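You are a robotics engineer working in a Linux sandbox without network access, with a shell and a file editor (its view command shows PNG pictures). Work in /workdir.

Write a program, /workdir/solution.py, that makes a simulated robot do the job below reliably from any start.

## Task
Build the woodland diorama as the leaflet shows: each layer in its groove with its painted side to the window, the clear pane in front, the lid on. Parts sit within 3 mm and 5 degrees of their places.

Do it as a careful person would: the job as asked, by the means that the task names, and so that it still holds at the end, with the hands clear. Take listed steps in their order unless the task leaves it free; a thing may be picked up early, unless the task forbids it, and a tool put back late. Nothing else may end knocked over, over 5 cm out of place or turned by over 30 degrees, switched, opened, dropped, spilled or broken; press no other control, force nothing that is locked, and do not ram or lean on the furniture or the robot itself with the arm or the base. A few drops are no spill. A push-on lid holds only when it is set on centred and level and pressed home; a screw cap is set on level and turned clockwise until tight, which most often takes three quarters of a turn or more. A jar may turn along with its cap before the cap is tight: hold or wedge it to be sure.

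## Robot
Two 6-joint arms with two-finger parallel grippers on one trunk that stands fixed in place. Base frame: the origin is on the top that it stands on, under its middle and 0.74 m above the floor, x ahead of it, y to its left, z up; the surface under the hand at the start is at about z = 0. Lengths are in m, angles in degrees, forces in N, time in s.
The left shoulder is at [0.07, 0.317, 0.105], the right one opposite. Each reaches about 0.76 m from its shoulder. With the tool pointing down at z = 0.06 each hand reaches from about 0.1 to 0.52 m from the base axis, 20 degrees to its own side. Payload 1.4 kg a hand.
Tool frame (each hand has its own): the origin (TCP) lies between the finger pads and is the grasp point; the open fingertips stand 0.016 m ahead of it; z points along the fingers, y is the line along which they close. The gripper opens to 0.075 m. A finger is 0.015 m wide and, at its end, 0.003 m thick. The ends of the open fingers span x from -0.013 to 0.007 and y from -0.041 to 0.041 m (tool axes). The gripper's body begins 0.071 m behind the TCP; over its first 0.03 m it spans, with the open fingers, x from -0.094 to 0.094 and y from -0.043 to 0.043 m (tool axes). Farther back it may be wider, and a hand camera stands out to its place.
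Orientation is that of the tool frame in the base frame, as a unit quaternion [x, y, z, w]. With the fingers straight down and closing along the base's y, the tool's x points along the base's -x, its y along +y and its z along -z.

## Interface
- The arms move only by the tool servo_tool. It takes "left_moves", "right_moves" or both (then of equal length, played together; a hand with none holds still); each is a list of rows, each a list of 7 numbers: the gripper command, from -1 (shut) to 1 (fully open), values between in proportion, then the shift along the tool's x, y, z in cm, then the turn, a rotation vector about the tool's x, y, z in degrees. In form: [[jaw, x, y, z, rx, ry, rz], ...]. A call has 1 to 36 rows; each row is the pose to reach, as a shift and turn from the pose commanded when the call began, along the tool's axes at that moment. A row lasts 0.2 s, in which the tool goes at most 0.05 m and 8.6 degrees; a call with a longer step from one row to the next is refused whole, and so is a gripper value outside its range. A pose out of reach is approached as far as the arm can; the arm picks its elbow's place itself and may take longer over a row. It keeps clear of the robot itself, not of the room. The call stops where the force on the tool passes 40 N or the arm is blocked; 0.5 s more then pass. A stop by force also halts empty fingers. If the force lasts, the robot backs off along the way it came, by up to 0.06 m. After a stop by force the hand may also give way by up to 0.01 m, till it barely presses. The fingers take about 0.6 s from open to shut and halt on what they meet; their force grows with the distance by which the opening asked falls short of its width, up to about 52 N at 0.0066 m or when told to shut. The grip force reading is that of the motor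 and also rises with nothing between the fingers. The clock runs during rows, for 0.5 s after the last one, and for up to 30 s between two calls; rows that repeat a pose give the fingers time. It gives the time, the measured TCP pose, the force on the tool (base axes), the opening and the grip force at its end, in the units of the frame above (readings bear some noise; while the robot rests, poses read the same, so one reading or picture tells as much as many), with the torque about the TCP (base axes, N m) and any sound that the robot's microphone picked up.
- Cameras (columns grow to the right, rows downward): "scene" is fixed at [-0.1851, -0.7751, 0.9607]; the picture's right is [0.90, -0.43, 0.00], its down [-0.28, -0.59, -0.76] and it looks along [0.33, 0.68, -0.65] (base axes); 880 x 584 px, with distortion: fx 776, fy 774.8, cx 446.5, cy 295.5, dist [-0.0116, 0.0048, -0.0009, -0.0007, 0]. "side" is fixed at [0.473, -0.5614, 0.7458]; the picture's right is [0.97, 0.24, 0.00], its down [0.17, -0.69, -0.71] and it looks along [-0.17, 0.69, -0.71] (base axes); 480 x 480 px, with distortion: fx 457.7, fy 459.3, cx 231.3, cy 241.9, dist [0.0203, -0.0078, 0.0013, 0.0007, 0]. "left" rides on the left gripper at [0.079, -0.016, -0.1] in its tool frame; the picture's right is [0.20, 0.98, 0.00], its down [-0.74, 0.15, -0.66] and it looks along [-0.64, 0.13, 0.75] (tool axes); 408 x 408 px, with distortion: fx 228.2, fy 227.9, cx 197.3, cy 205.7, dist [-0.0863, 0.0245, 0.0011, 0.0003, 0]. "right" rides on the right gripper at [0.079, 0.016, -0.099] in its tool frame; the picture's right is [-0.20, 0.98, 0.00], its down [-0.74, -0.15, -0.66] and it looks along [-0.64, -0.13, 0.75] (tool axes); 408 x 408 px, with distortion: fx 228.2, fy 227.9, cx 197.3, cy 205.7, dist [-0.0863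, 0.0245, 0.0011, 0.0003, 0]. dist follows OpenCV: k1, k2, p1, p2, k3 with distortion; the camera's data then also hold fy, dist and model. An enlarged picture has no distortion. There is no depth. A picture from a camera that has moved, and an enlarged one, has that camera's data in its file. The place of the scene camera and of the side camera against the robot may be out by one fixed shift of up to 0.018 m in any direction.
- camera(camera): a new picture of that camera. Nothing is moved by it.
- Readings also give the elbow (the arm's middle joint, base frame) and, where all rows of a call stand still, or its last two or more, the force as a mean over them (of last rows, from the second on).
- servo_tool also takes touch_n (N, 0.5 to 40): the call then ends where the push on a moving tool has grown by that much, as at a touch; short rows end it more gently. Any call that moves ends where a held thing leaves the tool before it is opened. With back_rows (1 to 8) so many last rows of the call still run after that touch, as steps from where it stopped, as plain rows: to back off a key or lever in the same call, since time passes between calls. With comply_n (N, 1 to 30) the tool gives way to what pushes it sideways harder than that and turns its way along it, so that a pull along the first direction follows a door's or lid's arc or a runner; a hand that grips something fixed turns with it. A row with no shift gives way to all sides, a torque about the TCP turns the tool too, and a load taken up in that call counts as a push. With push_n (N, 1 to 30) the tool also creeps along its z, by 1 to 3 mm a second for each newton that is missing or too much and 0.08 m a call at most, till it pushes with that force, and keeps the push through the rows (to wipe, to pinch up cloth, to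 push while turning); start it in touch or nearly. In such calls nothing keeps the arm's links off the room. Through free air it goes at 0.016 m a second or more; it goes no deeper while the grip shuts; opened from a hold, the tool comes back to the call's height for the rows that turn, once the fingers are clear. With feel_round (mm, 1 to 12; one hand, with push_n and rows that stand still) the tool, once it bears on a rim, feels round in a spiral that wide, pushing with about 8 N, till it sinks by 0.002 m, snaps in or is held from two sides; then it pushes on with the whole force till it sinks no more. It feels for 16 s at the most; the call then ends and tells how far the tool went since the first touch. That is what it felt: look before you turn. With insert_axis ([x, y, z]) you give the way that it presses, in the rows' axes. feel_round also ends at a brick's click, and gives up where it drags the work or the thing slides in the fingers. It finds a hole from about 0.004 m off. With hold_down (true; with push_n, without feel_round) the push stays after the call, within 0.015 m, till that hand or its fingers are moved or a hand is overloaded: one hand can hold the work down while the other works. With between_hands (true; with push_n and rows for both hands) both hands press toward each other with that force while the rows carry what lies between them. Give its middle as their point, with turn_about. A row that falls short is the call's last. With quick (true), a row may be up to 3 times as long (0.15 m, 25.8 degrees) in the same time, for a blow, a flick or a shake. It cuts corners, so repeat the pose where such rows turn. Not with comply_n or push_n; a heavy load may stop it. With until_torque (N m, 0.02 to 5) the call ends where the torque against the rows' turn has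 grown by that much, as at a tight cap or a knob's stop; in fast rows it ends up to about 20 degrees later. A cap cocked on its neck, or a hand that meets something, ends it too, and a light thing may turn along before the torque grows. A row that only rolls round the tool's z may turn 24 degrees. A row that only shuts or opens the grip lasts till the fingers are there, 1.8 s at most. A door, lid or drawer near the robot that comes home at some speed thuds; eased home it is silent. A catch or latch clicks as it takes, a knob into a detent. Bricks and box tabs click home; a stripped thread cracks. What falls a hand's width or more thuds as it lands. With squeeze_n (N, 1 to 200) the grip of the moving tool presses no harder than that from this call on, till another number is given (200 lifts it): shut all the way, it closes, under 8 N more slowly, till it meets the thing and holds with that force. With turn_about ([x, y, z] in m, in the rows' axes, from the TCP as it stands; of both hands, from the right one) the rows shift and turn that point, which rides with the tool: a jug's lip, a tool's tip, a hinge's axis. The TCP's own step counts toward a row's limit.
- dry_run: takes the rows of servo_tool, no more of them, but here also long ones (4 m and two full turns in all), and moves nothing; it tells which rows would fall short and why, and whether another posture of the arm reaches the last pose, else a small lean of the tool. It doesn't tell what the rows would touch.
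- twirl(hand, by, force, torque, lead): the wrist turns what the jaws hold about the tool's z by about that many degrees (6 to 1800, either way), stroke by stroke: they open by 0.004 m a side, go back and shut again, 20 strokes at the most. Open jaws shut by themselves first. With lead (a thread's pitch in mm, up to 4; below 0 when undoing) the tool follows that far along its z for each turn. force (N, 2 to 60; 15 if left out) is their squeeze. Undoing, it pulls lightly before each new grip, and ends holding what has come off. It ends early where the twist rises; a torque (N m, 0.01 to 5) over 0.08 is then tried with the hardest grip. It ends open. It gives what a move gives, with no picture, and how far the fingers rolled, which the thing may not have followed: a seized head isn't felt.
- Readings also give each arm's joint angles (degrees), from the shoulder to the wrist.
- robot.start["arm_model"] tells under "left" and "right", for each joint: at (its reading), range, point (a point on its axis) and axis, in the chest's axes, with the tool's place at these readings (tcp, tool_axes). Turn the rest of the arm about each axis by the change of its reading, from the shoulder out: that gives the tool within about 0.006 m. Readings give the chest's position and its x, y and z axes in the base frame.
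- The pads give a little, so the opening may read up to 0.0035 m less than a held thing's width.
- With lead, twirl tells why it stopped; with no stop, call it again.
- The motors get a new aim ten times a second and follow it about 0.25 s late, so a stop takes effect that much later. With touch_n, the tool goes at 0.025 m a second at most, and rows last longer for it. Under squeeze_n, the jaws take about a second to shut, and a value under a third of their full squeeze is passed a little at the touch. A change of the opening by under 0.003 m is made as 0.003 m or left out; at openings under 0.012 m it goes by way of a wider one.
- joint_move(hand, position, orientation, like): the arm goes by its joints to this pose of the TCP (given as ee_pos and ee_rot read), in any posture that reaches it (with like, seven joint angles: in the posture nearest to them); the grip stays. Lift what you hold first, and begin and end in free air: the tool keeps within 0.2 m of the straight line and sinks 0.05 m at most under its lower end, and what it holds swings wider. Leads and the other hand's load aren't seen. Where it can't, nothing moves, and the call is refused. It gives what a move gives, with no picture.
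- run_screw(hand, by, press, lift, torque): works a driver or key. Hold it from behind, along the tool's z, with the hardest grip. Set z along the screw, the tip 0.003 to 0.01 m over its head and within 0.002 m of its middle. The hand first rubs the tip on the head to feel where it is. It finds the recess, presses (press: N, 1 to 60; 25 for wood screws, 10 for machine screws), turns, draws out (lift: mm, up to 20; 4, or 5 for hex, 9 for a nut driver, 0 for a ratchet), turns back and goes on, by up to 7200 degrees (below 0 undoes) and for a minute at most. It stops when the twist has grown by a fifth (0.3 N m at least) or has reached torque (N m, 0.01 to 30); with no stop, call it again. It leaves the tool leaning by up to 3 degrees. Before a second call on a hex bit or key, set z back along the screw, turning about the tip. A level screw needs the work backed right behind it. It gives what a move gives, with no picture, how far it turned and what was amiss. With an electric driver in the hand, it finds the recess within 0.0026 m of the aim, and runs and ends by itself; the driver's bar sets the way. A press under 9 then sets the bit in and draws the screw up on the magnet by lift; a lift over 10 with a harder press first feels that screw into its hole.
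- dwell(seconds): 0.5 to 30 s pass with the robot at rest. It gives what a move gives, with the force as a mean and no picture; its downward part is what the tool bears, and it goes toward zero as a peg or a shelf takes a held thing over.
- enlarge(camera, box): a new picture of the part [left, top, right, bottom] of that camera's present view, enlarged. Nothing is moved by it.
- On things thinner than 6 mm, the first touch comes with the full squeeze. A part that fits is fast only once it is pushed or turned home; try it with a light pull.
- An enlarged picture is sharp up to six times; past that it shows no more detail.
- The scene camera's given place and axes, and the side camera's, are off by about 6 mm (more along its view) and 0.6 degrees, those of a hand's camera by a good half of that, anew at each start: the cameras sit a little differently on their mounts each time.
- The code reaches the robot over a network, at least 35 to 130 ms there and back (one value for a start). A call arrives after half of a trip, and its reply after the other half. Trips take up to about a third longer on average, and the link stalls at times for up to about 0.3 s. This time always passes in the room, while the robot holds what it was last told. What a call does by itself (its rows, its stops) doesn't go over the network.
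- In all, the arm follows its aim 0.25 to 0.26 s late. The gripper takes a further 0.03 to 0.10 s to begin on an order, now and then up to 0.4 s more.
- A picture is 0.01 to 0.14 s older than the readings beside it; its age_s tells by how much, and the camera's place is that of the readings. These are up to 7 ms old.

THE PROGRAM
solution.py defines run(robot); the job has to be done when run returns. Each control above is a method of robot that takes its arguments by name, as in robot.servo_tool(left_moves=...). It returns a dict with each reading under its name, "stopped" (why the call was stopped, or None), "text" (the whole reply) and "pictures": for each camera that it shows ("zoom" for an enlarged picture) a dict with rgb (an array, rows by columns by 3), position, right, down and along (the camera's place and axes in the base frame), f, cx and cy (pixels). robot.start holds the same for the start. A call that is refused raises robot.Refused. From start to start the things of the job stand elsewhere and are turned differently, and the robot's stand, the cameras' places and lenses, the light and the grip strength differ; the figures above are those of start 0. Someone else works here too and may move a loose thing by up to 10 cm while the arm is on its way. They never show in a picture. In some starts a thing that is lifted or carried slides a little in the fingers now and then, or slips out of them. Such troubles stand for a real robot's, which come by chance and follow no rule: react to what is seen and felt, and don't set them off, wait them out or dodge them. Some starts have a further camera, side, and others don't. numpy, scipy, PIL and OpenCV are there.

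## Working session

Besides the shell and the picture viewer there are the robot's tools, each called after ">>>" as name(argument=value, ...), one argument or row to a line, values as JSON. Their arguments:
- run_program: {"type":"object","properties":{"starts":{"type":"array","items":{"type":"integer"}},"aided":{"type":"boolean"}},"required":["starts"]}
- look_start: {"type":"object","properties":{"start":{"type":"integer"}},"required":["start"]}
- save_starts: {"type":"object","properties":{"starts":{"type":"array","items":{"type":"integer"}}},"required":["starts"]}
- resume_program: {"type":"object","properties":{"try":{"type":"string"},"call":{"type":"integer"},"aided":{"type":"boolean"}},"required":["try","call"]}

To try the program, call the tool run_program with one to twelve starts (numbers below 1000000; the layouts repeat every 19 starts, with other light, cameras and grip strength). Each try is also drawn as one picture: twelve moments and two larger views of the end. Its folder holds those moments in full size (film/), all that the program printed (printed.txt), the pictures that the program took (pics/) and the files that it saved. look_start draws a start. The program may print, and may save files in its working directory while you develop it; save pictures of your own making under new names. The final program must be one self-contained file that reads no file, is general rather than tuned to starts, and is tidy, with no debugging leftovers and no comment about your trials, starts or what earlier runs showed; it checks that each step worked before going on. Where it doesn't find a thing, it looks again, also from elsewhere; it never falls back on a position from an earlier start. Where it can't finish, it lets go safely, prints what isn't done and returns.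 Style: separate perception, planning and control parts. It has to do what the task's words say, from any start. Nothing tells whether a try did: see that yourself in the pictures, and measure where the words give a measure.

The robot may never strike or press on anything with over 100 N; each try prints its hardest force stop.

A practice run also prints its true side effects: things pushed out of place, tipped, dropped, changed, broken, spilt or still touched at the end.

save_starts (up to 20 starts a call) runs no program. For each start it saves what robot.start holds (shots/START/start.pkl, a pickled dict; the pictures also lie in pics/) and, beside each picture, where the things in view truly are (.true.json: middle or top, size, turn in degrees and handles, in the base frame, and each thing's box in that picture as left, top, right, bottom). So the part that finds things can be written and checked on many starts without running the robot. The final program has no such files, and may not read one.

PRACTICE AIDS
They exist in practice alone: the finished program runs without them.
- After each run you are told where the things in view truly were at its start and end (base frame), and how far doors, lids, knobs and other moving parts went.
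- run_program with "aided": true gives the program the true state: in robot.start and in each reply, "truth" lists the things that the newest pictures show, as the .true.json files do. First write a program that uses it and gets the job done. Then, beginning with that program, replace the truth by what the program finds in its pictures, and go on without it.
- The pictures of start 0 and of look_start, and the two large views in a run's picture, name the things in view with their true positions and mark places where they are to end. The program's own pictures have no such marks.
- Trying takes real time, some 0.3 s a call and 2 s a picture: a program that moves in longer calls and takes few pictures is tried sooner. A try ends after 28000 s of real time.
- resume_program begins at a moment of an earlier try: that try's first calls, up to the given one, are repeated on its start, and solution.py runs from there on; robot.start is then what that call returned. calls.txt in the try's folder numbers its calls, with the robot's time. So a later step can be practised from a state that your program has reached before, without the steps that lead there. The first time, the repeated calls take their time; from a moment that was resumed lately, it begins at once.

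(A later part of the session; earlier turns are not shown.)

```bash
cd /workdir && cat src/d_view.py src/e_edges.py
```

```text
# ======================================================================
# Perception: pictures and colours
# ======================================================================

class View:
    """A picture and its camera as reported. The camera's axes are right, down and along."""

    def __init__(self, camera, picture, cast=1.0):
        self.camera, self.rgb, self.cast = camera, np.asarray(picture["rgb"]), cast
        axes = np.c_[picture["right"], picture["down"], picture["along"]]
        self.pose = pose(picture["position"], Rotation.from_matrix(axes).as_matrix())
        self.focal = np.array([picture["f"], picture.get("fy", picture["f"])], float)
        self.centre = np.array([picture["cx"], picture["cy"]], float)
        self.dist = np.asarray(picture.get("dist", np.zeros(5)), float)
        self.size = np.array(self.rgb.shape[1::-1])
        self.smooth = cv2.GaussianBlur((self.rgb / cast).astype(np.float32), (0, 0), 0.6)

    def pixels(self, points):
        """Where points, given in the camera's frame, show in the picture."""
        flat = points[..., :2] / np.maximum(points[..., 2:], 1e-3)
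        if self.dist.any():
            k1, k2, p1, p2 = self.dist[:4]
            x, y = flat[..., 0], flat[..., 1]
            r2 = np.minimum(x * x + y * y, 3.0)
            flat = flat * (1 + k1 * r2 + k2 * r2 * r2)[..., None] + np.stack(
                [2 * p1 * x * y + p2 * (r2 + 2 * x * x), p1 * (r2 + 2 * y * y) + 2 * p2 * x * y], -1)
        return flat * self.focal + self.centre

    def holds(self, pixels, border=2):
        return ((pixels >= border) & (pixels <= self.size - 1 - border)).all(-1)


def sample(image, pixels):
    """The image's values at pixel positions of any array shape."""
    flat = pixels.reshape(-1, 2).clip(-1e4, 1e4).astype(np.float32)
    padded = np.concatenate([flat, np.zeros((1024 - len(flat) % 1024, 2), np.float32)])
    values = cv2.remap(image, padded.reshape(-1, 1024, 2), None, cv2.INTER_LINEAR, borderMode=cv2.BORDER_REPLICATE)
    return values.reshape((-1,) + image.shape[2:])[:len(flat)].reshape(pixels.shape[:-1] + image.shape[2:])


# Each material's colour in shade, in full light, and with a sheen on it.
COLOURS = {DARK_WOOD: ((38, 26, 17), (120, 82, 54), (140, 108, 85)),
           PALE_WOOD: ((80, 66, 45), (200, 165, 108), (235, 210, 170)),
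           PLYWOOD: ((62, 50, 34), (150, 120, 78), (190, 165, 125)),
           FLOOR: ((125, 122, 114), (240, 236, 224), (245, 245, 243)),
           BOARD: ((68, 73, 72), (150, 163, 162), (170, 177, 175)),
           PAPER: ((145, 141, 132), (230, 223, 206), (240, 238, 230)),
           BLUE: ((22, 35, 64), (55, 90, 175), (100, 120, 175)),
           PURPLE: ((62, 43, 72), (140, 100, 175), (165, 135, 190)),
           TEAL: ((16, 66, 58), (40, 150, 135), (100, 165, 155)),
           GREEN: ((22, 56, 18), (55, 135, 48), (100, 155, 92)),
           YELLOW: ((88, 70, 14), (220, 178, 32), (225, 195, 90)),
           RED: ((78, 20, 15), (190, 42, 32), (195, 92, 80)),
           BLACK: ((12, 12, 11), (36, 35, 33), (70, 68, 66)),
           COPPER: ((90, 58, 32), (195, 125, 65), (215, 160, 112))}


def tone(rgb):
    """Redness, blueness and lightness."""
    logs = np.log(np.asarray(rgb, np.float32) + 10)
    return np.stack([logs[..., 0] - logs[..., 1], logs[..., 2] - logs[..., 1], logs.max(-1)], -1)


def likeness(tones, material):
    """How well tones suit a material, from 0 to 1."""
    if material == ANY_PAINT:
        return np.max([likeness(tones, paint) for paint in LAYERS.values() if paint not in (BLACK, COPPER)], 0)
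    shaded, *lights = tone(COLOURS[material])
    hue_slack = 0.055 + 0.1 * np.linalg.norm(shaded[:2])
    slack = np.array([hue_slack, hue_slack * 1.2, 0.3], np.float32)
    offset, miss = (tones - shaded) / slack, np.inf
    for span in (lights - shaded) / slack:
        share = np.clip(offset @ span / (span @ span), 0, 1)
        miss = np.minimum(miss, np.square(offset - share[..., None] * span).sum(-1))
    return 1 / (1 + (miss / 2.5) ** 2)


# ======================================================================
# Perception: fitting a model to a picture
# ======================================================================

Fit = namedtuple("Fit", "pose information score count")


def first_hit(bodies, eye, rays):
    """How far along each ray the first of some placed models lies, and its material."""
    depth, material = np.full(len(rays), np.inf), np.full(len(rays), BACKGROUND)
    for model, placed in bodies:
        far, kind = model.first_hit(apply(inverse(placed), eye), rays @ placed[:3, :3])
        depth, material = np.minimum(depth, far), np.where(far < depth, kind, material)
    return depth, material


def behind_balls(points, balls):
    """Which points are hidden from an eye at the origin."""
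    balls = balls[np.linalg.norm(balls[:, :3], axis=1) > balls[:, 3] + 0.02]
    along = unit(points) @ balls[:, :3].T
    return ((np.square(balls[:, :3]).sum(1) - along ** 2 < balls[:, 3] ** 2) & (along > 0)
            & (along < np.linalg.norm(points, axis=1)[:, None] + 0.003)).any(1)


class Sight:
    """What a camera should show of a group of things.

    Members and covers are placed models in the group's frame; the robot's balls are in the camera's.
    """

    def __init__(self, view, members, covers, balls):
        self.view, self.members, self.covers, self.balls = view, members, covers, balls
        self.points = np.concatenate([apply(placed, model.points) for model, placed in members])
        self.tangents = np.concatenate([model.tangents @ placed[:3, :3].T for model, placed in members])

    def in_the_open(self, local):
        """Which points in the camera's frame lie within the picture and not behind the robot."""
        return self.view.holds(self.view.pixels(local), 4) & (local[:, 2] > 0.02) & ~behind_balls(local, self.balls)

    def materials(self, eye, rays):
        """What lies at the ends of rays or beyond them. Whatever is in the way counts as scenery."""
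        depth, material = first_hit(self.members, eye, rays)
        covered = first_hit(self.covers, eye, rays)[0]
        return np.minimum(depth, covered), np.where(covered < depth, SCENERY, material)

    def borders(self, in_camera, every=1):
        """The marks that show as a border between two materials, and those materials."""
        index = np.arange(0, len(self.points), every)
        index = index[self.in_the_open(apply(in_camera, self.points[index]))]
        eye = inverse(in_camera)[:3, 3]
        rays = self.points[index] - eye
        length = np.linalg.norm(rays, axis=1)
        seen = (self.materials(eye, rays)[0] - 1) * length > -0.0003
        index, rays, length = index[seen], rays[seen], length[seen]
        aside = unit(np.cross(rays, self.tangents[index])) * (length[:, None] * 1.5 / self.view.focal[0]).clip(0, 0.002)
        depth, material = (values.reshape(2, -1) for values in self.materials(eye, np.r_[rays - aside, rays + aside]))
        material[(material == SCENERY) & ((depth - 1) * length > 0.01)] = BACKGROUND
        border = (material[0] != material[1]) & (material != SCENERY).all(0)
        return index[border], material[:, border]

    def surface(self, in_camera, count=300):
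        """The expected material and the picture's tone at points spread over the members."""
        eye = inverse(in_camera)[:3, 3]
        aims = np.concatenate([apply(placed, RANDOM.uniform(model.bounds[0], model.bounds[-1], (count, 3)))
                               for model, placed in self.members])
        aims = aims[self.in_the_open(apply(in_camera, aims))]
        material = self.materials(eye, aims - eye)[1]
        solid = material > SCENERY
        return material[solid], tone(sample(self.view.smooth, self.view.pixels(apply(in_camera, aims[solid]))))

    def colour_match(self, in_camera):
        """How well the picture's colours suit the members, point by point."""
        return each_likeness(*self.surface(in_camera))


def each_likeness(materials, tones):
    result = np.ones(tones.shape[:-1])
    for material in set(materials) - {BACKGROUND}:
        result[materials == material] = likeness(tones[materials == material], material)
    return result


class Edges:
    """For each visible mark, the likeliest edges of the picture to either side of it."""

    def __init__(self, sight, in_camera, cov, choices=6):
        view = sight.view
        index, materials = sight.borders(in_camera)
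        self.count = len(index)
        if self.count < 8:
            return
        points = sight.points[index]
        self.pixels = view.pixels(apply(in_camera, points))
        self.along = unit(view.pixels(apply(in_camera, points + 1e-4 * sight.tangents[index])) - self.pixels)
        normal = np.c_[-self.along[:, 1], self.along[:, 0]]
        nudged = view.pixels(apply(in_camera @ np.array([twist_to_pose(step) for step in np.eye(6) * 1e-6]), points))
        self.slopes = ((nudged - self.pixels) * normal).sum(2).T / 1e-6
        self.noise = np.hypot(0.7, 0.0003 * view.focal[0] / np.median(apply(in_camera, points)[:, 2]))
        doubt = np.percentile(np.sqrt((self.slopes @ cov * self.slopes).sum(1)), 80)
        self.reach = int(np.clip(2.7 * doubt + 3 * self.noise, 4, 110))

        steps = np.arange(-self.reach - 2, self.reach + 3)
        line = self.pixels[:, None] + steps[:, None] * normal[:, None]
        colours = np.mean([sample(view.smooth, line + k * self.along[:, None]) for k in (-2, -1, 0, 1, 2)], 0)
        steep = np.sqrt(np.square(np.gradient(colours, axis=1)).mean(2))
        left, middle, right = steep[:, 1:-3], steep[:, 2:-2], steep[:, 3:-1]
        before, after = colours[:, :-4], colours[:, 4:]
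        contrast = np.square(after - before).mean(2) / ((after + before).mean(2) / 2 + 25) ** 2
        worth = contrast / (contrast + 0.1 ** 2) * (middle > left) * (middle >= right) * view.holds(line[:, 2:-2])
        first, second = (0.05 + each_likeness(side, tone(colours)) for side in materials)
        proper, reverse = first[:, :-4] * second[:, 4:], first[:, 4:] * second[:, :-4]
        worth *= proper / (proper + 0.5 * reverse + 0.1)
        fine = steps[2:-2] + 0.5 * (right - left) / np.maximum(2 * middle - left - right, 1e-6)
        best = np.argsort(-worth, axis=1)[:, :choices]
        self.worth = np.take_along_axis(worth, best, 1)
        self.offsets = np.where(self.worth > 0, np.take_along_axis(fine, best, 1), 0)

    def settle(self, twists, centre, stiffness):
        """Let trial twists slide onto the edges, against a pull toward the centre; gives the best of them."""
        products = (self.slopes[:, :, None] * self.slopes[:, None]).reshape(-1, 36)
        share = min(0.5, 40 / self.count)
        for blur in np.geomspace(max(self.reach / 5, 1.5 * self.noise), 1.1 * self.noise, 10):
            miss = self.offsets - (twists @ self.slopes.T)[..., None]
            odds = self.worth * np.exp(-0.5 * np.square(miss / blur, dtype=np.float32))
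            sure = odds.sum(2) / (odds.sum(2) + 0.15)
            weight = share / blur ** 2
            information = weight * (sure @ products).reshape(-1, 6, 6)
            pull = weight * (sure * (odds * miss).sum(2) / (odds.sum(2) + 1e-9)) @ self.slopes
            pull += (centre - twists) @ stiffness
            twists = twists + np.linalg.solve(information + stiffness, pull[..., None])[..., 0]
        strain = ((twists - centre) @ stiffness * (twists - centre)).sum(1)
        best = np.argmax(6 * share * sure.sum(1) - strain / 2)
        self.sure = sure[best]
        return twists[best], information[best], sure[best].mean()


def fit_edges(sight, expected, cov):
    """The pose in the camera's frame at which the members' edges meet the picture's."""
    found, open_share = expected, 1.0
    for _ in range(5):
        edges = Edges(sight, found, cov * open_share ** 2)
        if edges.count < 8:
            return Fit(expected, np.zeros((6, 6)), 0.0, 0)
        trials = RANDOM.normal(size=(min(4 * edges.reach, 120), 6)) @ np.linalg.cholesky(cov).T * 1.2 * open_share
        trials[0] = 0
        twist, information, score = edges.settle(trials, pose_to_twist(inverse(found) @ expected), np.linalg.inv(cov))
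        found = found @ twist_to_pose(twist)
        moved = np.abs(edges.slopes @ twist).max()
        if moved < 1.5 * edges.noise:
            break
        open_share *= min(0.5, max(moved, 6) / edges.reach)
    return Fit(found, information, score, edges.count)


# ======================================================================
# Perception: searching the whole table for a thing
# ======================================================================

CELL, LEVEL, YAW_STEP = 0.006, 0.0125, 10
GRID_X, GRID_Y = np.arange(-0.26, 1.06, CELL), np.arange(-1.02, 1.02, CELL)


def template(members, heading, elevation):
    """Points that show from some direction, with their materials and weights.

    Points just beside the thing count against it if they have its main material too.
    """
    bounds = np.concatenate([apply(placed, model.bounds) for model, placed in members])
    middle, radius = (bounds.min(0) + bounds.max(0)) / 2, np.linalg.norm(np.ptp(bounds, axis=0)) / 2 + 0.01
    axes, steps = (turn("z", heading) @ turn("y", -elevation))[:3, :3], np.linspace(-radius, radius, 26)
    eye = middle + 0.7 * axes[:, 0]
    rays = middle + corners([0], steps, steps) @ axes.T - eye
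    depth, material = first_hit(members, eye, rays)
    inside = np.isfinite(depth)
    beside = (cv2.dilate(inside.reshape(26, 26).astype(np.uint8), np.ones((3, 3))).ravel() > 0) & ~inside
    counts = np.bincount(material, minlength=ANY_PAINT + 1)
    weight = np.where(~np.isin(material, (BACKGROUND, SCENERY, PALE_WOOD, PLYWOOD)), 1 / np.sqrt(counts[material] + 20), 0)
    main = np.bincount(material, weight).argmax()
    weight = weight / max(weight.sum(), 3) - 0.5 * beside / max(beside.sum(), 1)
    points = eye + rays * np.where(inside, depth, np.minimum(1, eye[2] / np.abs(rays[:, 2])))[:, None]
    return points[weight != 0], np.where(beside, main, material)[weight != 0], weight[weight != 0]


def material_map(view, material):
    """Where a picture may show a material. Paper is told from a pale wall by the print on it."""
    if material != PAPER:
        return likeness(tone(view.smooth), material)
    blank = cv2.morphologyEx(view.smooth, cv2.MORPH_CLOSE, np.ones((31, 31)))
    paper = likeness(tone(blank), PAPER)
    inked = paper * (view.smooth.sum(2) < 0.7 * blank.sum(2))
    return paper * (cv2.GaussianBlur(inked, (0, 0), 9) / 0.15).clip(0, 1)


def likely_places(sight, camera, yaws, count=4):
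    """The poses on the table at which the picture's colours suit the members best."""
    view, unknown = sight.view, 0.3
    robot = np.zeros(view.rgb.shape[:2], np.uint8)
    for ball, pixel in zip(sight.balls, view.pixels(sight.balls[:, :3])):
        if ball[2] > 1.5 * ball[3]:
            cv2.circle(robot, pixel.astype(int).tolist(), int(view.focal[0] * ball[3] / ball[2]), 1, -1)
    kinds = sorted({kind for model, _ in sight.members for kind in model.materials if kind > SCENERY})
    maps = np.dstack([np.where(robot, 0, material_map(view, kind) - unknown) for kind in kinds])
    maps = cv2.GaussianBlur(maps.astype(np.float32), (0, 0), 1).reshape(maps.shape)
    top = max(apply(placed, model.bounds)[:, 2].max() for model, placed in sight.members)
    volume = []
    for height in np.arange(0, top + 0.06, LEVEL):
        local = apply(inverse(camera), np.stack(np.broadcast_arrays(GRID_X[:, None], GRID_Y, height), -1))
        pixels = view.pixels(local.astype(np.float32))
        inside = view.holds(pixels) & (local[..., 2] > 0.05)
        volume.append(sample(maps, pixels).reshape(*inside.shape, -1) * inside[..., None])
    volume = np.array(volume)
    strides = np.array(volume.strides) // volume.itemsize

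    cells = np.array(list(product(np.nonzero(np.abs(GRID_X - 0.4) < 0.32)[0][::2],
                                  np.nonzero(np.abs(GRID_Y) < 0.68)[0][::2])))
    spots = np.c_[GRID_X[cells[:, 0]], GRID_Y[cells[:, 1]]]
    toward = unit(camera[:3, 3] - np.c_[spots, np.full(len(spots), top / 2)])
    angles = np.degrees(np.c_[np.arctan2(toward[:, 1], toward[:, 0]), np.arcsin(toward[:, 2])])
    angles = ((angles / (YAW_STEP, 20)).round() * (YAW_STEP, 20)).astype(int).clip((-180, 20), (180, 80))
    scores = np.zeros((len(cells), len(yaws)))
    seen_from = lru_cache(maxsize=None)(lambda heading, elevation: template(sight.members, heading, elevation))
    for heading, elevation in np.unique(angles, axis=0):
        group = (angles == (heading, elevation)).all(1)
        for column, yaw in enumerate(yaws):
            points, materials, weights = seen_from((heading - yaw) % 360, elevation)
            offsets = (apply(turn("z", yaw), points) / (CELL, CELL, LEVEL)).round().astype(int) @ strides[[1, 2, 0]]
            index = (cells[group] @ strides[1:3])[:, None] + offsets + np.searchsorted(kinds, materials)
            scores[group, column] = volume.take(index, mode="clip") @ weights
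    places = []
    while len(places) < count and scores.max() > 0.08:
        row, column = np.unravel_index(scores.argmax(), scores.shape)
        places.append(on_table(*spots[row], yaws[column]))
        near = np.linalg.norm(spots - spots[row], axis=1) < 0.07
        scores[np.ix_(near, np.cos(np.radians(yaws - yaws[column])) > 0.85)] = -1
    return places
```

```bash
cd /workdir && cat src/f_world.py src/g_eyes.py
```

```text
# ======================================================================
# Perception: what is believed about the things, the arms and the cameras
# ======================================================================

Thing = namedtuple("Thing", "parent rest")

ON_TABLE = spread((25, 25, 0.2), (0.05, 0.05, 6))
IN_SLOT = spread((3, 0.5, 0.3), (1.5, 0.2, 0.5))
MODEL_ERROR = spread(0.2, 0.1)
JOINT_PLAY = np.array([0.15, 0.12, 0.15, 0.25, 0.25, 0.3])


class World:
    """One Kalman filter over the things' poses and the errors of the arms and cameras.

    A thing rides on its parent: the table (None), another thing or a hand.
    """

    def __init__(self, start):
        self.mean, self.cov, self.places = np.zeros(0), np.zeros((0, 0)), {}
        self.things, self.motors, self.opening = {}, {}, {}
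        self.cameras = {name: View(name, picture) for name, picture in start["pictures"].items()}
        self.mounts = {hand: inverse(read_pose(start, hand)) @ self.cameras[hand].pose for hand in HANDS}
        for name in self.cameras:
            self.reset((name, "mount"), spread(3, 0.4) if name in HANDS else spread(12, 0.7))
        for hand in HANDS:
            self.reset((hand, "offset"), [1.2, 1.5, 2, 2, 2, 2])
            self.reset((hand, "sag"), [0, 0.12, 0.2, 0.5, 0.5, 0.5])
            self.reset((hand, "slack"), [0, 0.2, 0.2, 0.4, 0.4, 0.4])
            self.reset((hand, "play"), JOINT_PLAY)
        self.note_readings(start)

    def reset(self, key, deviations):
        """Start some unknowns afresh, at zero."""
        if key not in self.places:
            self.places[key] = len(self.mean) + np.arange(len(deviations))
            self.mean, self.cov = np.pad(self.mean, (0, len(deviations))), np.pad(self.cov, (0, len(deviations)))
        self.fade(key, np.zeros(len(deviations)), deviations)

    def fade(self, key, keep, deviations):
        """Keep only a share of what is known about some unknowns, and add doubt."""
        place = self.places[key]
        self.mean[place] *= keep
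        self.cov[:, place] *= keep
        self.cov[place] *= keep[:, None]
        self.cov[place, place] += np.square(deviations)

    def doubt(self, name, deviations):
        self.fade(name, np.ones(6), deviations)

    def value(self, key):
        return self.mean[self.places[key]]

    def note_readings(self, readings):
        for hand in HANDS:
            motors = solve_joints(hand, read_pose(readings, hand))
            keep = np.exp(-np.abs(motors - self.motors.get(hand, motors)) / 20)
            self.fade((hand, "play"), keep, JOINT_PLAY * np.sqrt(1 - keep ** 2))
            self.motors[hand], self.opening[hand] = motors, round(readings[hand + "_width"], 3)

    def bend(self, hand, joints):
        """What the true joint angles have more than the motors read."""
        torques = gravity_torques(hand, joints)
        return (self.value((hand, "offset")) + self.value((hand, "play")) + self.value((hand, "sag")) * torques
                + self.value((hand, "slack")) * np.tanh(torques / 0.05))

    def joints(self, hand):
        return self.motors[hand] + self.bend(hand, self.motors[hand])

    def motors_for(self, hand, joints):
        return joints - self.bend(hand, joints - self.bend(hand, joints))

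    def mount(self, hand):
        return self.mounts[hand] @ twist_to_pose(self.value((hand, "mount")))

    def camera_pose(self, name):
        if name in HANDS:
            return self.pose(name) @ self.mount(name)
        return self.cameras[name].pose @ twist_to_pose(self.value((name, "mount")))

    def pose(self, name):
        """The true pose of a thing or of a hand's tool."""
        if name is None:
            return np.eye(4)
        if name in HANDS:
            return tool_pose(name, self.joints(name))
        thing = self.things[name]
        return self.pose(thing.parent) @ thing.rest @ twist_to_pose(self.value(name))

    def relative(self, name, base):
        return inverse(self.pose(base)) @ self.pose(name)

    def put(self, name, parent, rest, deviations):
        self.things[name] = Thing(parent, rest)
        self.reset(name, deviations)

    def riders(self, name):
        return [other for other, thing in self.things.items() if thing.parent == name]

    def robot_balls(self, hand):
        return np.concatenate(arm_balls(hand, self.joints(hand), gripper_balls(hand, self.opening[hand])))

    def sight(self, view, name, with_riders=True):
        """What a view should show of a thing and of what rides on it."""
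        back = inverse(self.pose(name))
        bodies = {other: (MODELS[other], back @ self.pose(other)) for other in self.things}
        members = [bodies.pop(other) for other in [name] + self.riders(name) * with_riders]
        balls = np.concatenate([POLE_BALLS] + [self.robot_balls(hand) for hand in HANDS])
        return Sight(view, members, list(bodies.values()), move_balls(inverse(self.camera_pose(view.camera)), balls))

    def in_camera(self, camera, name):
        return lambda: inverse(self.camera_pose(camera)) @ self.pose(name)

    def fit(self, view, name, with_riders=True):
        expected, _, cov = self.sensitivity(self.in_camera(view.camera, name))
        return fit_edges(self.sight(view, name, with_riders), expected, cov)

    def sensitivity(self, measure):
        """A pose that depends on the unknowns, how its twist changes with them, and its covariance."""
        expected = measure()
        back, slopes = inverse(expected), np.zeros((6, len(self.mean)))
        for place in self.places.values():
            kept = self.mean[place]
            self.mean[place] = kept + 1e-5
            matters = np.abs(measure() - expected).max() > 1e-12
            for index, nudge in zip(place, np.eye(6) * 1e-5) if matters else ():
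                self.mean[place] = kept + nudge
                slopes[:, index] = (back @ measure())[(0, 1, 2, 2, 0, 1), (3, 3, 3, 1, 2, 0)] / 1e-5
            self.mean[place] = kept
        return expected, slopes, slopes @ self.cov @ slopes.T + np.diag(MODEL_ERROR ** 2)

    def learn(self, measure, fit):
        """Take in a fit that began from the present belief about a pose."""
        before = self.mean.copy()
        for _ in range(2):
            expected, slopes, prior = self.sensitivity(measure)
            gain = self.cov @ slopes.T @ np.linalg.inv(prior)
            self.mean = before + gain @ (pose_to_twist(inverse(expected) @ fit.pose) + slopes @ (self.mean - before))
        weight = np.linalg.solve(np.eye(6) + fit.information @ prior, fit.information)
        self.cov = self.cov - self.cov @ slopes.T @ weight @ slopes @ self.cov
        self.cov = (self.cov + self.cov.T) / 2


def read_pose(readings, hand):
    return pose(readings[hand + "_ee_pos"], Rotation.from_quat(readings[hand + "_ee_rot"]).as_matrix())


# ======================================================================
# Perception: taking pictures and learning from them
# ======================================================================

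GOOD_FIT, FEWEST_MARKS = 0.52, 25
STANDING = ("case", "rack", "board", "leaflet")


class Eyes:
    def __init__(self, robot, world):
        self.robot, self.world = robot, world
        self.fixed = [camera for camera in world.cameras if camera not in HANDS]
        for camera in self.fixed:
            world.cameras[camera] = View(camera, robot.start["pictures"][camera], self.colour_cast(camera))

    def colour_cast(self, camera):
        """The tint that a fixed camera gives to the robot's white arms."""
        view = self.world.cameras[camera]
        links = np.concatenate([self.world.robot_balls(hand) for hand in HANDS])
        pixels = view.pixels(apply(inverse(view.pose), links[links[:, 3] > 0.04, :3]))
        colours = sample(cv2.blur(view.smooth, (5, 5)), pixels[view.holds(pixels)])
        white = colours[(colours.max(1) < 250) & (colours.min(1) > np.maximum(110, 0.8 * colours.max(1)))]
        return np.median(white / white.mean(1, keepdims=True), 0) if len(white) > 2 else 1.0

    def whole(self, camera):
        return View(camera, self.robot.camera(camera=camera)["pictures"][camera], self.world.cameras[camera].cast)

    def close_up(self, camera, names):
        world, view = self.world, self.world.cameras[camera]
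        pixels = np.concatenate([view.pixels(apply(world.in_camera(camera, name)(), MODELS[name].points))
                                 for name in names])
        pixels = pixels[view.holds(pixels)]
        if not len(pixels):
            return self.whole(camera)
        low, high = pixels.min(0) - 14, pixels.max(0) + 14
        half = view.size / 2 * np.clip(((high - low) / view.size).max(), 1 / 5, 1)
        middle = np.clip((low + high) / 2, half, view.size - half)
        reply = self.robot.enlarge(camera=camera, box=np.r_[middle - half, middle + half].round().astype(int).tolist())
        return View(camera, reply["pictures"]["zoom"], view.cast)

    def marks_in_view(self, camera, name, with_riders=True):
        sight = self.world.sight(self.world.cameras[camera], name, with_riders)
        return 2 * len(sight.borders(self.world.in_camera(camera, name)(), every=2)[0])

    def measure(self, view, name, with_riders=True):
        """Learn from a view. True if the thing shows where expected, False if not, None if it is hidden."""
        fit = self.world.fit(view, name, with_riders)
        if fit.count < FEWEST_MARKS:
            return None
        if fit.score > GOOD_FIT:
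            self.world.learn(self.world.in_camera(view.camera, name), fit)
        return bool(fit.score > GOOD_FIT)

    def look(self, names, cameras, wanted=1):
        """Look with one camera after another until each thing was seen often enough.

        Gives for each thing whether it is where expected, or None if no camera could tell.
        """
        verdicts = {name: [] for name in names}
        for camera in cameras:
            lacking = [name for name in names if sum(verdicts[name]) < wanted]
            if any(self.marks_in_view(camera, name) >= FEWEST_MARKS for name in lacking):
                view = self.close_up(camera, names)
                for name in names:
                    verdict = self.measure(view, name)
                    verdicts[name] += [] if verdict is None else [verdict]
        return [any(found) if found else None for found in verdicts.values()]

    def search(self, view, name):
        """Search a whole picture for a thing that stands on the table, with what rides on it."""
        trial = copy.deepcopy(self.world)
        if name not in trial.things:
            trial.put(name, None, np.eye(4), ON_TABLE)
            for slot in UNKNOWN_LAYERS:
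                if slot[0] == name:
                    trial.put(slot, name, UNKNOWN_LAYERS[slot], IN_SLOT)
            if name == "board":
                trial.put("lid", name, LID_ON_BOARD, ON_TABLE / 3)
        best, best_merit = None, 0.0
        yaws = np.arange(-110, -69, YAW_STEP) if name == "leaflet" else np.arange(0, 360, YAW_STEP)
        for place in likely_places(trial.sight(view, name), trial.camera_pose(view.camera), yaws):
            trial.put(name, None, place, ON_TABLE)
            fit = trial.fit(view, name)
            if fit.count > 5 * FEWEST_MARKS and fit.score > GOOD_FIT + 0.12 * (name == "leaflet"):
                faces_robot = place[0, 1] > 0
                merit = fit.score + 0.1 * faces_robot + np.r_[trial.sight(view, name).colour_match(fit.pose), 0].mean()
                if merit > max(best_merit, 1.2):
                    best, best_merit = (place, fit), merit
        if best:
            trial.put(name, None, best[0], ON_TABLE)
            trial.learn(trial.in_camera(view.camera, name), best[1])
            vars(self.world).update(vars(trial))
        return best is not None

    def name_layers(self, glimpses):
        """Tell by their paint which layer stands in which slot, and which way round.

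        A glimpse is a view with the world as it was believed to be then.
        """
        slots, names = list(UNKNOWN_LAYERS), list(LAYERS)
        evidence = np.zeros((len(slots), len(names), 2)) + (0.1, 0)
        for (view, world), (row, slot) in product(glimpses, enumerate(slots)):
            sight, in_camera = world.sight(view, slot), world.in_camera(view.camera, slot)()
            for (column, name), way in product(enumerate(names), (0, 1)):
                sight.members = [(MODELS[name], turn("z", 180 * way))]
                match = sight.colour_match(in_camera)
                evidence[row, column, way] += (match - 0.3).sum() / (len(match) + 30)
        for row, column in zip(*linear_sum_assignment(evidence.max(2), maximize=True)):
            stand, rest = self.world.things.pop(slots[row])
            way = evidence[row, column].argmax() * (LAYERS[names[column]] != COPPER)
            self.world.put(names[column], stand, rest @ turn("z", 180 * way), IN_SLOT)
```

```bash
cd /workdir && cat src/h_plan.py
```

```text
# ======================================================================
# Planning: keeping clear, and paths
# ======================================================================

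PATH_CLEARANCE, TRACK_CLEARANCE = 0.022, 0.001


def raised(swivel):
    """A posture high above everything."""
    return np.array([swivel, -10.0, 85, 70, 0, 0])


def ball_gaps(some, others):
    """The least gap between two sets of balls, or stacks of such sets."""
    a, b = some[..., :3], np.swapaxes(others[..., :3], -1, -2)
    squares = np.square(a).sum(-1)[..., None] + np.square(b).sum(-2)[..., None, :] - 2 * a @ b
    return (np.sqrt(squares.clip(0)) - some[..., 3:] - others[..., None, :, 3]).min((-1, -2))


@lru_cache(maxsize=None)
def part_balls(name):
    """Balls that fill the main block of a part."""
    middle, half = MODELS[name].blocks[0]
    radius = half.min()
    grid = corners(*(np.linspace(radius - size, size - radius, int(np.ceil((size - radius) / 0.009)) + 1)
                     for size in half))
    return move_balls(middle, np.c_[grid, np.full(len(grid), radius)])


def room_blocks(world):
    """The table, walls just beyond the work, and the space in which things not yet found may stand."""
    points = np.concatenate([[(0.5, -0.56, 0), (0.5, 0.56, 0)]] + [
        apply(world.pose(name), MODELS[name].bounds) for name in world.riders(None)])
    far, left, right = points[:, 0].max(), points[:, 1].max() + 0.1, points[:, 1].min() - 0.1
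    blocks = [block(both(2), both(2), (-1, 0)), block((far, 2), both(2), both(2)),
              block(both(2), (left, 2), both(2)), block(both(2), (-2, right), both(2))]
    if not {"case", *SLOTS} <= set(world.things):
        blocks.append(block((0.2, 2), both(2), (0, POST_TOP)))
    return blocks


class Space:
    """The room that one arm has, with its fingers at some opening."""

    def __init__(self, world, hand, opening, without=(), partner=None):
        """Things, or the other hand, named in without do not count; partner stands in for the other arm."""
        self.world, self.hand, self.gripper = world, hand, gripper_balls(hand, opening)
        held = world.riders(hand)
        self.load = np.concatenate([np.zeros((0, 4))] + [
            move_balls(world.relative(name, hand), part_balls(name)) for name in held if name not in without])
        blocks = room_blocks(world) + [(world.pose(name) @ middle, half) for name in world.things
                                       if name not in without and name not in held
                                       for middle, half in MODELS[name].blocks]
        into = inverse(np.array([middle for middle, _ in blocks]))
        self.turns = into[:, :3, :3].transpose(1, 0, 2).reshape(-1, 3).astype(np.float32)
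        self.shifts = into[:, :3, 3].T.reshape(-1, 1).astype(np.float32)
        self.halves = np.array([half for _, half in blocks]).T.reshape(-1, 1).astype(np.float32)
        if partner is None:
            other = OTHER[hand]
            partner = move_balls(pose(ARM_FOOT[other]), FOOT_BALLS) if other in without else world.robot_balls(other)
        self.balls = np.concatenate([POLE_BALLS, partner])

    def block_gaps(self, balls):
        centres = balls[..., :3].reshape(-1, 3).T.astype(np.float32)
        beyond = (np.abs(self.turns @ centres + self.shifts) - self.halves).clip(0)
        squares = np.square(beyond).reshape(3, -1, centres.shape[1]).sum(0).min(0)
        return (np.sqrt(squares).reshape(balls.shape[:-1]) - balls[..., 3]).min(-1)

    def clearance(self, joints):
        carried = np.concatenate([self.gripper, self.load])
        upper, fore, tool = arm_balls(self.hand, joints, carried)
        moving = np.concatenate([upper[..., len(FOOT_BALLS) + 1:, :], fore, tool], -2)
        outer = tool[..., np.linalg.norm(carried[:, :3] - WRIST_IN_TOOL, axis=1) > 0.125, :]
        own = np.minimum(ball_gaps(tool, upper) + 0.005, ball_gaps(outer, fore) + 0.02)
        return np.min([self.block_gaps(moving), ball_gaps(moving, self.balls), own], 0)

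    def margin(self, joints):
        return joint_margin(joints - self.world.bend(self.hand, joints))

    def path(self, start, goal):
        """Postures to go through by straight moves of the joints. Near a tight end, less room will do."""
        ends = np.array([start, goal])
        end_clearance, end_margin = self.clearance(ends), self.margin(ends).min()

        def free(a, b):
            joints = np.linspace(a, b, int(np.abs((b - a) * [1, 1, 1, 0.6, 0.5, 0.3]).sum() / 2.5) + 2)
            for part in joints[1::4], np.delete(joints, np.s_[1::4], 0):
                from_ends = np.linalg.norm(part[:, None] - ends, axis=2)
                needed = (end_clearance - 0.002 + 0.0004 * from_ends).min(1).clip(None, PATH_CLEARANCE)
                if self.margin(part).min() < min(2, end_margin - 0.5) or (self.clearance(part) < needed).any():
                    return False
            return True

        if free(start, goal):
            return [start, goal]
        for share in 0.3, 0.6, 1.0:
            a, b = (end + share * (raised(end[0]) - end) for end in ends)
            if free(start, a) and free(b, goal) and free(a, b):
                return shortened([start, a, b, goal], free)
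        return shortened(grow_trees(start, goal, free), free)


def grow_trees(start, goal, free):
    """Join two postures by growing a random tree of paths from each."""
    trees = [[start]], [[goal]]
    known = np.array([start, goal, raised(start[0])])

    def nearest(tree, target):
        return min(tree, key=lambda branch: np.linalg.norm(branch[-1] - target))

    for attempt in range(1200):
        room = 20 + attempt / 15
        target = RANDOM.uniform(np.maximum(known.min(0) - room, JOINT_LOW), np.minimum(known.max(0) + room, JOINT_HIGH))
        branch = nearest(trees[attempt % 2], target)
        new = branch[-1] + unit(target - branch[-1]) * RANDOM.uniform(5, 45)
        if free(branch[-1], new):
            trees[attempt % 2].append(branch + [new])
            facing = nearest(trees[1 - attempt % 2], new)
            if free(new, facing[-1]):
                path = branch + [new] + facing[::-1]
                return path[::-1] if attempt % 2 else path
    raise Trouble("the arm has no free path")


def shortened(path, free):
    kept, index = [path[0]], 0
    while index < len(path) - 1:
        index = next((k for k in range(len(path) - 1, index + 1, -1) if free(path[index], path[k])), index + 1)
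        kept.append(path[index])
    return kept


# ======================================================================
# Planning: grips, the tracks along which parts are lifted and set in,
# and passing a layer from hand to hand
# ======================================================================

# tools: poses of the tool on the part; exits: the way that the open hand leaves, in the part's axes.
Grips = namedtuple("Grips", "tools exits costs")
# wide, narrow: openings for taking and letting go. lifting, seating: heights above the stand or the
# seat, with the lean that is possible there; at the last three the part is free.
Handling = namedtuple("Handling", "grips width wide narrow lifting seating releases")
BACK_OFF, HANDOVER_COST, BARRED = 0.045, 7.0, 1e6


def layer_grips():
    """Pinches near an edge, with the tool tilted in the layer's plane."""
    depth, found = 0.012, []
    edges = [(shift(z=LAYER_HEIGHT), (0, 0.025, 0.048), range(-45, 66, 5)),
             (turn("y", 180), (0, 0.04), range(-45, 46, 15))]
    edges += [(shift(side * LAYER_HALF, 0, 0.087) @ turn("y", side * 90), (0,), range(-60, 61, 10)) for side in both(1)]
    for edge, offsets, tilts in edges:
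        for offset, flip, tilt in product(sorted({way * size for size in offsets for way in both(1)}), (0, 180), tilts):
            tool = edge @ shift(offset, 0, -depth) @ turn("z", flip) @ turn("y", 180 + tilt) @ shift(z=-PINCH)
            found.append((tool, edge[:3, 2], 30 * abs(offset) + (tilt / 50) ** 2))
    return Grips(*map(np.array, zip(*found)))


def lid_grips():
    found = [(shift(z=KNOB_MIDDLE) @ turn("z", yaw) @ turn("y", 180 + tilt) @ shift(z=-PINCH), UP, (tilt / 30) ** 2)
             for yaw in range(0, 360, 15) for tilt in range(-55, 61, 5)]
    return Grips(*map(np.array, zip(*found)))


LAYER_HANDLING = Handling(
    layer_grips(), 2 * LAYER_FACE, wide=0.036, narrow=0.013, releases=(0.002, 0.007, 0.013, 0.02),
    lifting=[(0, 2), (0.01, 5), (0.018, 10), (0.026, 12), (0.038, 15), (0.05, 18)],
    seating=[(0.04, 1), (0.06, 2.5), (0.07, 5), (0.08, 9), (0.089, 12), (0.103, 18), (0.116, 24)])
LID_HANDLING = Handling(
    lid_grips(), 2 * KNOB_RADIUS, wide=0.06, narrow=0.05, releases=(0,),
    lifting=[(0, 0), (0.015, 0), (0.03, 4), (0.05, 10)], seating=[(0.02, 0), (0.03, 1), (0.037, 3), (0.044, 6)])


def handling_of(name):
    return LID_HANDLING if name == "lid" else LAYER_HANDLING


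def rising_tracks(hand, name, base, profile):
    """Ways for a part to rise from a pose, each with a cost.

    The wrist cannot point straight down far above the table, so the part may lean: about its
    length as far as the profile (heights and angles) lets it, and higher up about the wrist's axis.
    """
    heights, angles = np.array(profile, float).T
    across = unit(np.cross(base[:3, 3] - ARM_FOOT[hand], UP))
    along = base[:3, 0] * np.sign(base[:3, 0] @ across)
    filling = part_balls(name)[:, :3] @ base[:3, :3].T
    ways = [(share, share * angles[:, None] * along) for share in (0, 0.33, 0.66, 1)]
    ways += [(share, share * (angles[:, None] - 12).clip(0) * across) for share in (0.5, 1.1)]
    for share, turns in ways:
        leans = pose(rotation=Rotation.from_rotvec(turns, degrees=True).as_matrix())
        dip = filling[:, 2].min() - apply(leans, filling)[..., 2].min(1)
        yield pose(base[:3, 3] + (heights + dip)[:, None] * UP) @ leans @ pose(rotation=base[:3, :3]), 2 * share


def track_costs(space, track, tools, least_margin):
    """For each grip, how awkward it is to take a part along a track."""
    joints = solve_joints(space.hand, track[None] @ tools[:, None])
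    margin, clearance = space.margin(joints).min(1), np.full(len(tools), -1.0)
    for index in np.nonzero(margin > least_margin)[0]:
        clearance[index] = space.clearance(joints[index, [0, 1, -3, -1]]).min()
    costs = (8 - margin).clip(0) / 2.5 + (0.005 - clearance).clip(0) * 800
    return np.where(clearance > TRACK_CLEARANCE, costs, BARRED)


def best_tracks(space, name, options, tools, least_margin):
    """For each grip, the cheapest of some tracks and its cost."""
    costs, tracks = np.full(len(tools), BARRED), [None] * len(tools)
    for track, extra in sorted(options, key=lambda option: option[1]):
        hopeful = np.nonzero(costs > extra + 0.3)[0]
        if len(hopeful) and space.block_gaps(move_balls(track[-3:], part_balls(name))).min() > 0.002:
            for index, cost in zip(hopeful, extra + track_costs(space, track, tools[hopeful], least_margin)):
                if cost < costs[index]:
                    costs[index], tracks[index] = cost, track
    return costs, tracks


def lifting_tracks(world, hand, name, tools, least_margin=2.5):
    """Tracks that lift a part above its neighbours or, failing that, just out of its stand."""
    handling, base = handling_of(name), world.pose(name)
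    space = Space(world, hand, handling.wide, (name, OTHER[hand]))
    crowded = any(gap(base, world.pose(other))[0] < 0.1 for other in LAYERS if other != name and other in world.things)
    options = [(track, cost + 3 * crowded) for track, cost in rising_tracks(hand, name, base, handling.lifting)]
    if crowded:
        options += rising_tracks(hand, name, base, handling.lifting + [(0.075, 20), (0.1, 25), (0.122, 30)])
    return best_tracks(space, name, options, tools, least_margin)


def seating_tracks(world, hand, name, tools, least_margin=2.5):
    """Tracks from where a part is let go, at or a little above its seat, to the air above the case."""
    handling, seat = handling_of(name), world.pose("case") @ SEATS[name]
    space = Space(world, hand, handling.narrow, (name, OTHER[hand]))
    options = [(track, 1.5 * cost + 150 * release) for release in handling.releases
               for track, cost in rising_tracks(hand, name, seat, [(release, 0)] + handling.seating)]
    return best_tracks(space, name, options, tools, least_margin)


@lru_cache(maxsize=None)
def meeting_places():
    """Poses for a layer between the arms, and each hand's joint margin there with each grip."""
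    count = 1200
    x, y, z, yaw, lean, swing = RANDOM.uniform((0.2, -0.15, 0.2, -140, -10, -70), (0.45, 0.15, 0.42, -40, 110, 70),
                                               (count, 6)).T
    places = on_table(x, y, yaw, z) @ turn("x", lean) @ turn("y", swing) @ shift(z=-LAYER_HEIGHT / 2)
    return places, {hand: np.array([joint_margin(solve_joints(hand, places @ tool))
                                    for tool in LAYER_HANDLING.grips.tools]) for hand in HANDS}


def gripper_shadows(tools):
    """The cells of a layer's plane that the gripper sweeps, with some room, on its way to each grip."""
    cell, size = 0.005, 150
    shadows = np.zeros((len(tools), size, size), np.uint8)
    balls = np.unique(np.r_[gripper_balls("left", 0.0), [(*WRIST_IN_TOOL, 0.06)]] * [1, 0, 1, 1], axis=0)
    for shadow, tool in zip(shadows, tools):
        for x, _, z, radius in move_balls(tool @ shift(z=[0, -BACK_OFF / 2, -BACK_OFF]), balls).reshape(-1, 4) / cell:
            cv2.circle(shadow, (round(x + size / 2), round(z + size / 2)), round(radius + 1.6), 1, -1)
    return shadows.reshape(len(tools), -1).astype(np.float32)


@lru_cache(maxsize=None)
def grip_shadows():
    return gripper_shadows(LAYER_HANDLING.grips.tools)


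@lru_cache(maxsize=None)
def passing_costs(giver):
    """The cost of passing a layer from each grip of one hand to each grip of the other."""
    margins = meeting_places()[1]
    shared = (margins[giver] > 12).astype(np.float32) @ (margins[OTHER[giver]] > 12).T
    apart = grip_shadows() @ grip_shadows().T == 0
    return np.where(apart & (shared >= 8), HANDOVER_COST + 20 / (shared + 1), BARRED)


def finishing_costs(seating, handovers):
    """For each hand and grip, the cost of seating a layer with at most so many handovers."""
    costs = seating
    for _ in range(handovers):
        costs = {hand: np.minimum(seating[hand],
                                  (passing_costs(hand) + LAYER_HANDLING.grips.costs + costs[OTHER[hand]]).min(1))
                 for hand in HANDS}
    return costs


def choose_grip(world, name):
    """The hand that should pick a part up, and the tool's pose on the part."""
    grips = handling_of(name).grips
    lifting = {hand: lifting_tracks(world, hand, name, grips.tools)[0] + grips.costs for hand in HANDS}
    seating = {hand: seating_tracks(world, hand, name, grips.tools)[0] for hand in HANDS}
    costs = np.array([lifting[hand] + seating[hand] for hand in HANDS])
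    if name in LAYERS and costs.min() > HANDOVER_COST:
        finishing = finishing_costs(seating, 2)
        costs = np.array([lifting[hand] + finishing[hand] for hand in HANDS])
    if costs.min() >= BARRED:
        raise Trouble(f"no grip takes the {name} to its place")
    hand, index = np.unravel_index(costs.argmin(), costs.shape)
    return HANDS[hand], grips.tools[index]


def plan_handover(world, giver, name):
    """Where the giver should hold a layer out, and the other hand's grip on it."""
    taker, grips, handling = OTHER[giver], LAYER_HANDLING.grips, LAYER_HANDLING
    holding = world.relative(giver, name)
    seating = {hand: seating_tracks(world, hand, name, grips.tools)[0] for hand in HANDS}
    costs = finishing_costs(seating, 1)[taker] + grips.costs
    costs += grip_shadows() @ gripper_shadows([holding])[0] / 4
    places, margins = meeting_places()
    giving = solve_joints(giver, places @ holding)
    giver_space = Space(world, giver, handling.wide, [taker])
    for index in np.argsort(costs)[:20]:
        ease = np.minimum(margins[taker][index], joint_margin(giving)).clip(None, 20)
        ease = np.where(ease > 8, ease + 10 * places[:, 2, 2], -BARRED)
        for place in np.argsort(-ease)[:12]:
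            if costs[index] >= BARRED or ease[place] <= -BARRED:
                break
            taking = solve_joints(taker, places[place] @ grips.tools[index] @ shift(z=[0, -BACK_OFF]))
            leaving = solve_joints(giver, places[place] @ holding @ shift(z=[0, -BACK_OFF]))
            partner = np.concatenate(arm_balls(giver, giving[place], giver_space.gripper))
            taker_space = Space(world, taker, handling.wide, [name], partner)
            if (min(joint_margin(taking).min(), joint_margin(leaving).min()) > 6
                    and giver_space.clearance(leaving).min() > 0.03 and taker_space.clearance(taking).min() > 0.01):
                return places[place], grips.tools[index]
    raise Trouble(f"the {name} cannot be passed to the other hand")


# ======================================================================
# Planning: where a hand's camera should look from
# ======================================================================

@lru_cache(maxsize=None)
def sample_postures(hand):
    joints = RANDOM.uniform((-100, -70, 40, 0, -70, -110), (100, 40, 165, 82, 70, 110), (40000, 6))
    joints = joints[joint_margin(joints) > 6]
    tools = tool_pose(hand, joints)
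    return joints[tools[:, 2, 3] > 0.14], tools[tools[:, 2, 3] > 0.14]


def viewpoint(world, hand, points, liking=None, partner_postures=None):
    """A posture from which a hand's camera sees some points.

    liking rates the directions from the points to the camera. The other arm is about to go
    through partner_postures, and will be in the last of them while the camera looks.
    """
    other, view = OTHER[hand], world.cameras[hand]
    joints, tools = sample_postures(hand)
    joints, cameras = np.r_[[world.joints(hand)], joints], np.r_[[world.pose(hand)], tools] @ world.mount(hand)
    pixels = view.pixels((points - cameras[:, None, :3, 3]) @ cameras[:, :3, :3])
    shown = view.holds(pixels, 15) & (pixels[..., 1] < 0.7 * view.size[1])
    away = cameras[:, :3, 3] - points.mean(0)
    merit = -4 * np.abs(np.linalg.norm(away, axis=1) - 0.3) - np.linalg.norm(joints - joints[0], axis=1) / 400
    merit += liking(unit(away)) if liking else 0
    postures = np.array([world.joints(other), *(partner_postures if partner_postures is not None else ())])
    partner = np.concatenate(arm_balls(other, postures, gripper_balls(other, 0.03)[::3]), -2)
    space = Space(world, hand, FULL_OPENING, partner=partner.reshape(-1, 4) + (0, 0, 0, 0.025))
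    best, best_merit = None, -np.inf
    for index in np.argsort(-merit - 4 * shown.mean(1))[:600]:
        if merit[index] + 4 * shown[index].mean() <= best_merit:
            break
        eye = cameras[index, :3, 3]
        balls = np.concatenate([partner[-1], POLE_BALLS, *arm_balls(hand, joints[index], space.gripper)])
        total = merit[index] + 4 * (shown[index] & ~behind_balls(points - eye, balls - (*eye, 0))).mean()
        if total > best_merit and space.clearance(joints[index]) > 0.032:
            best, best_merit = joints[index], total
    if best is None:
        raise Trouble(f"the {hand} hand has nowhere to look from")
    return best
```

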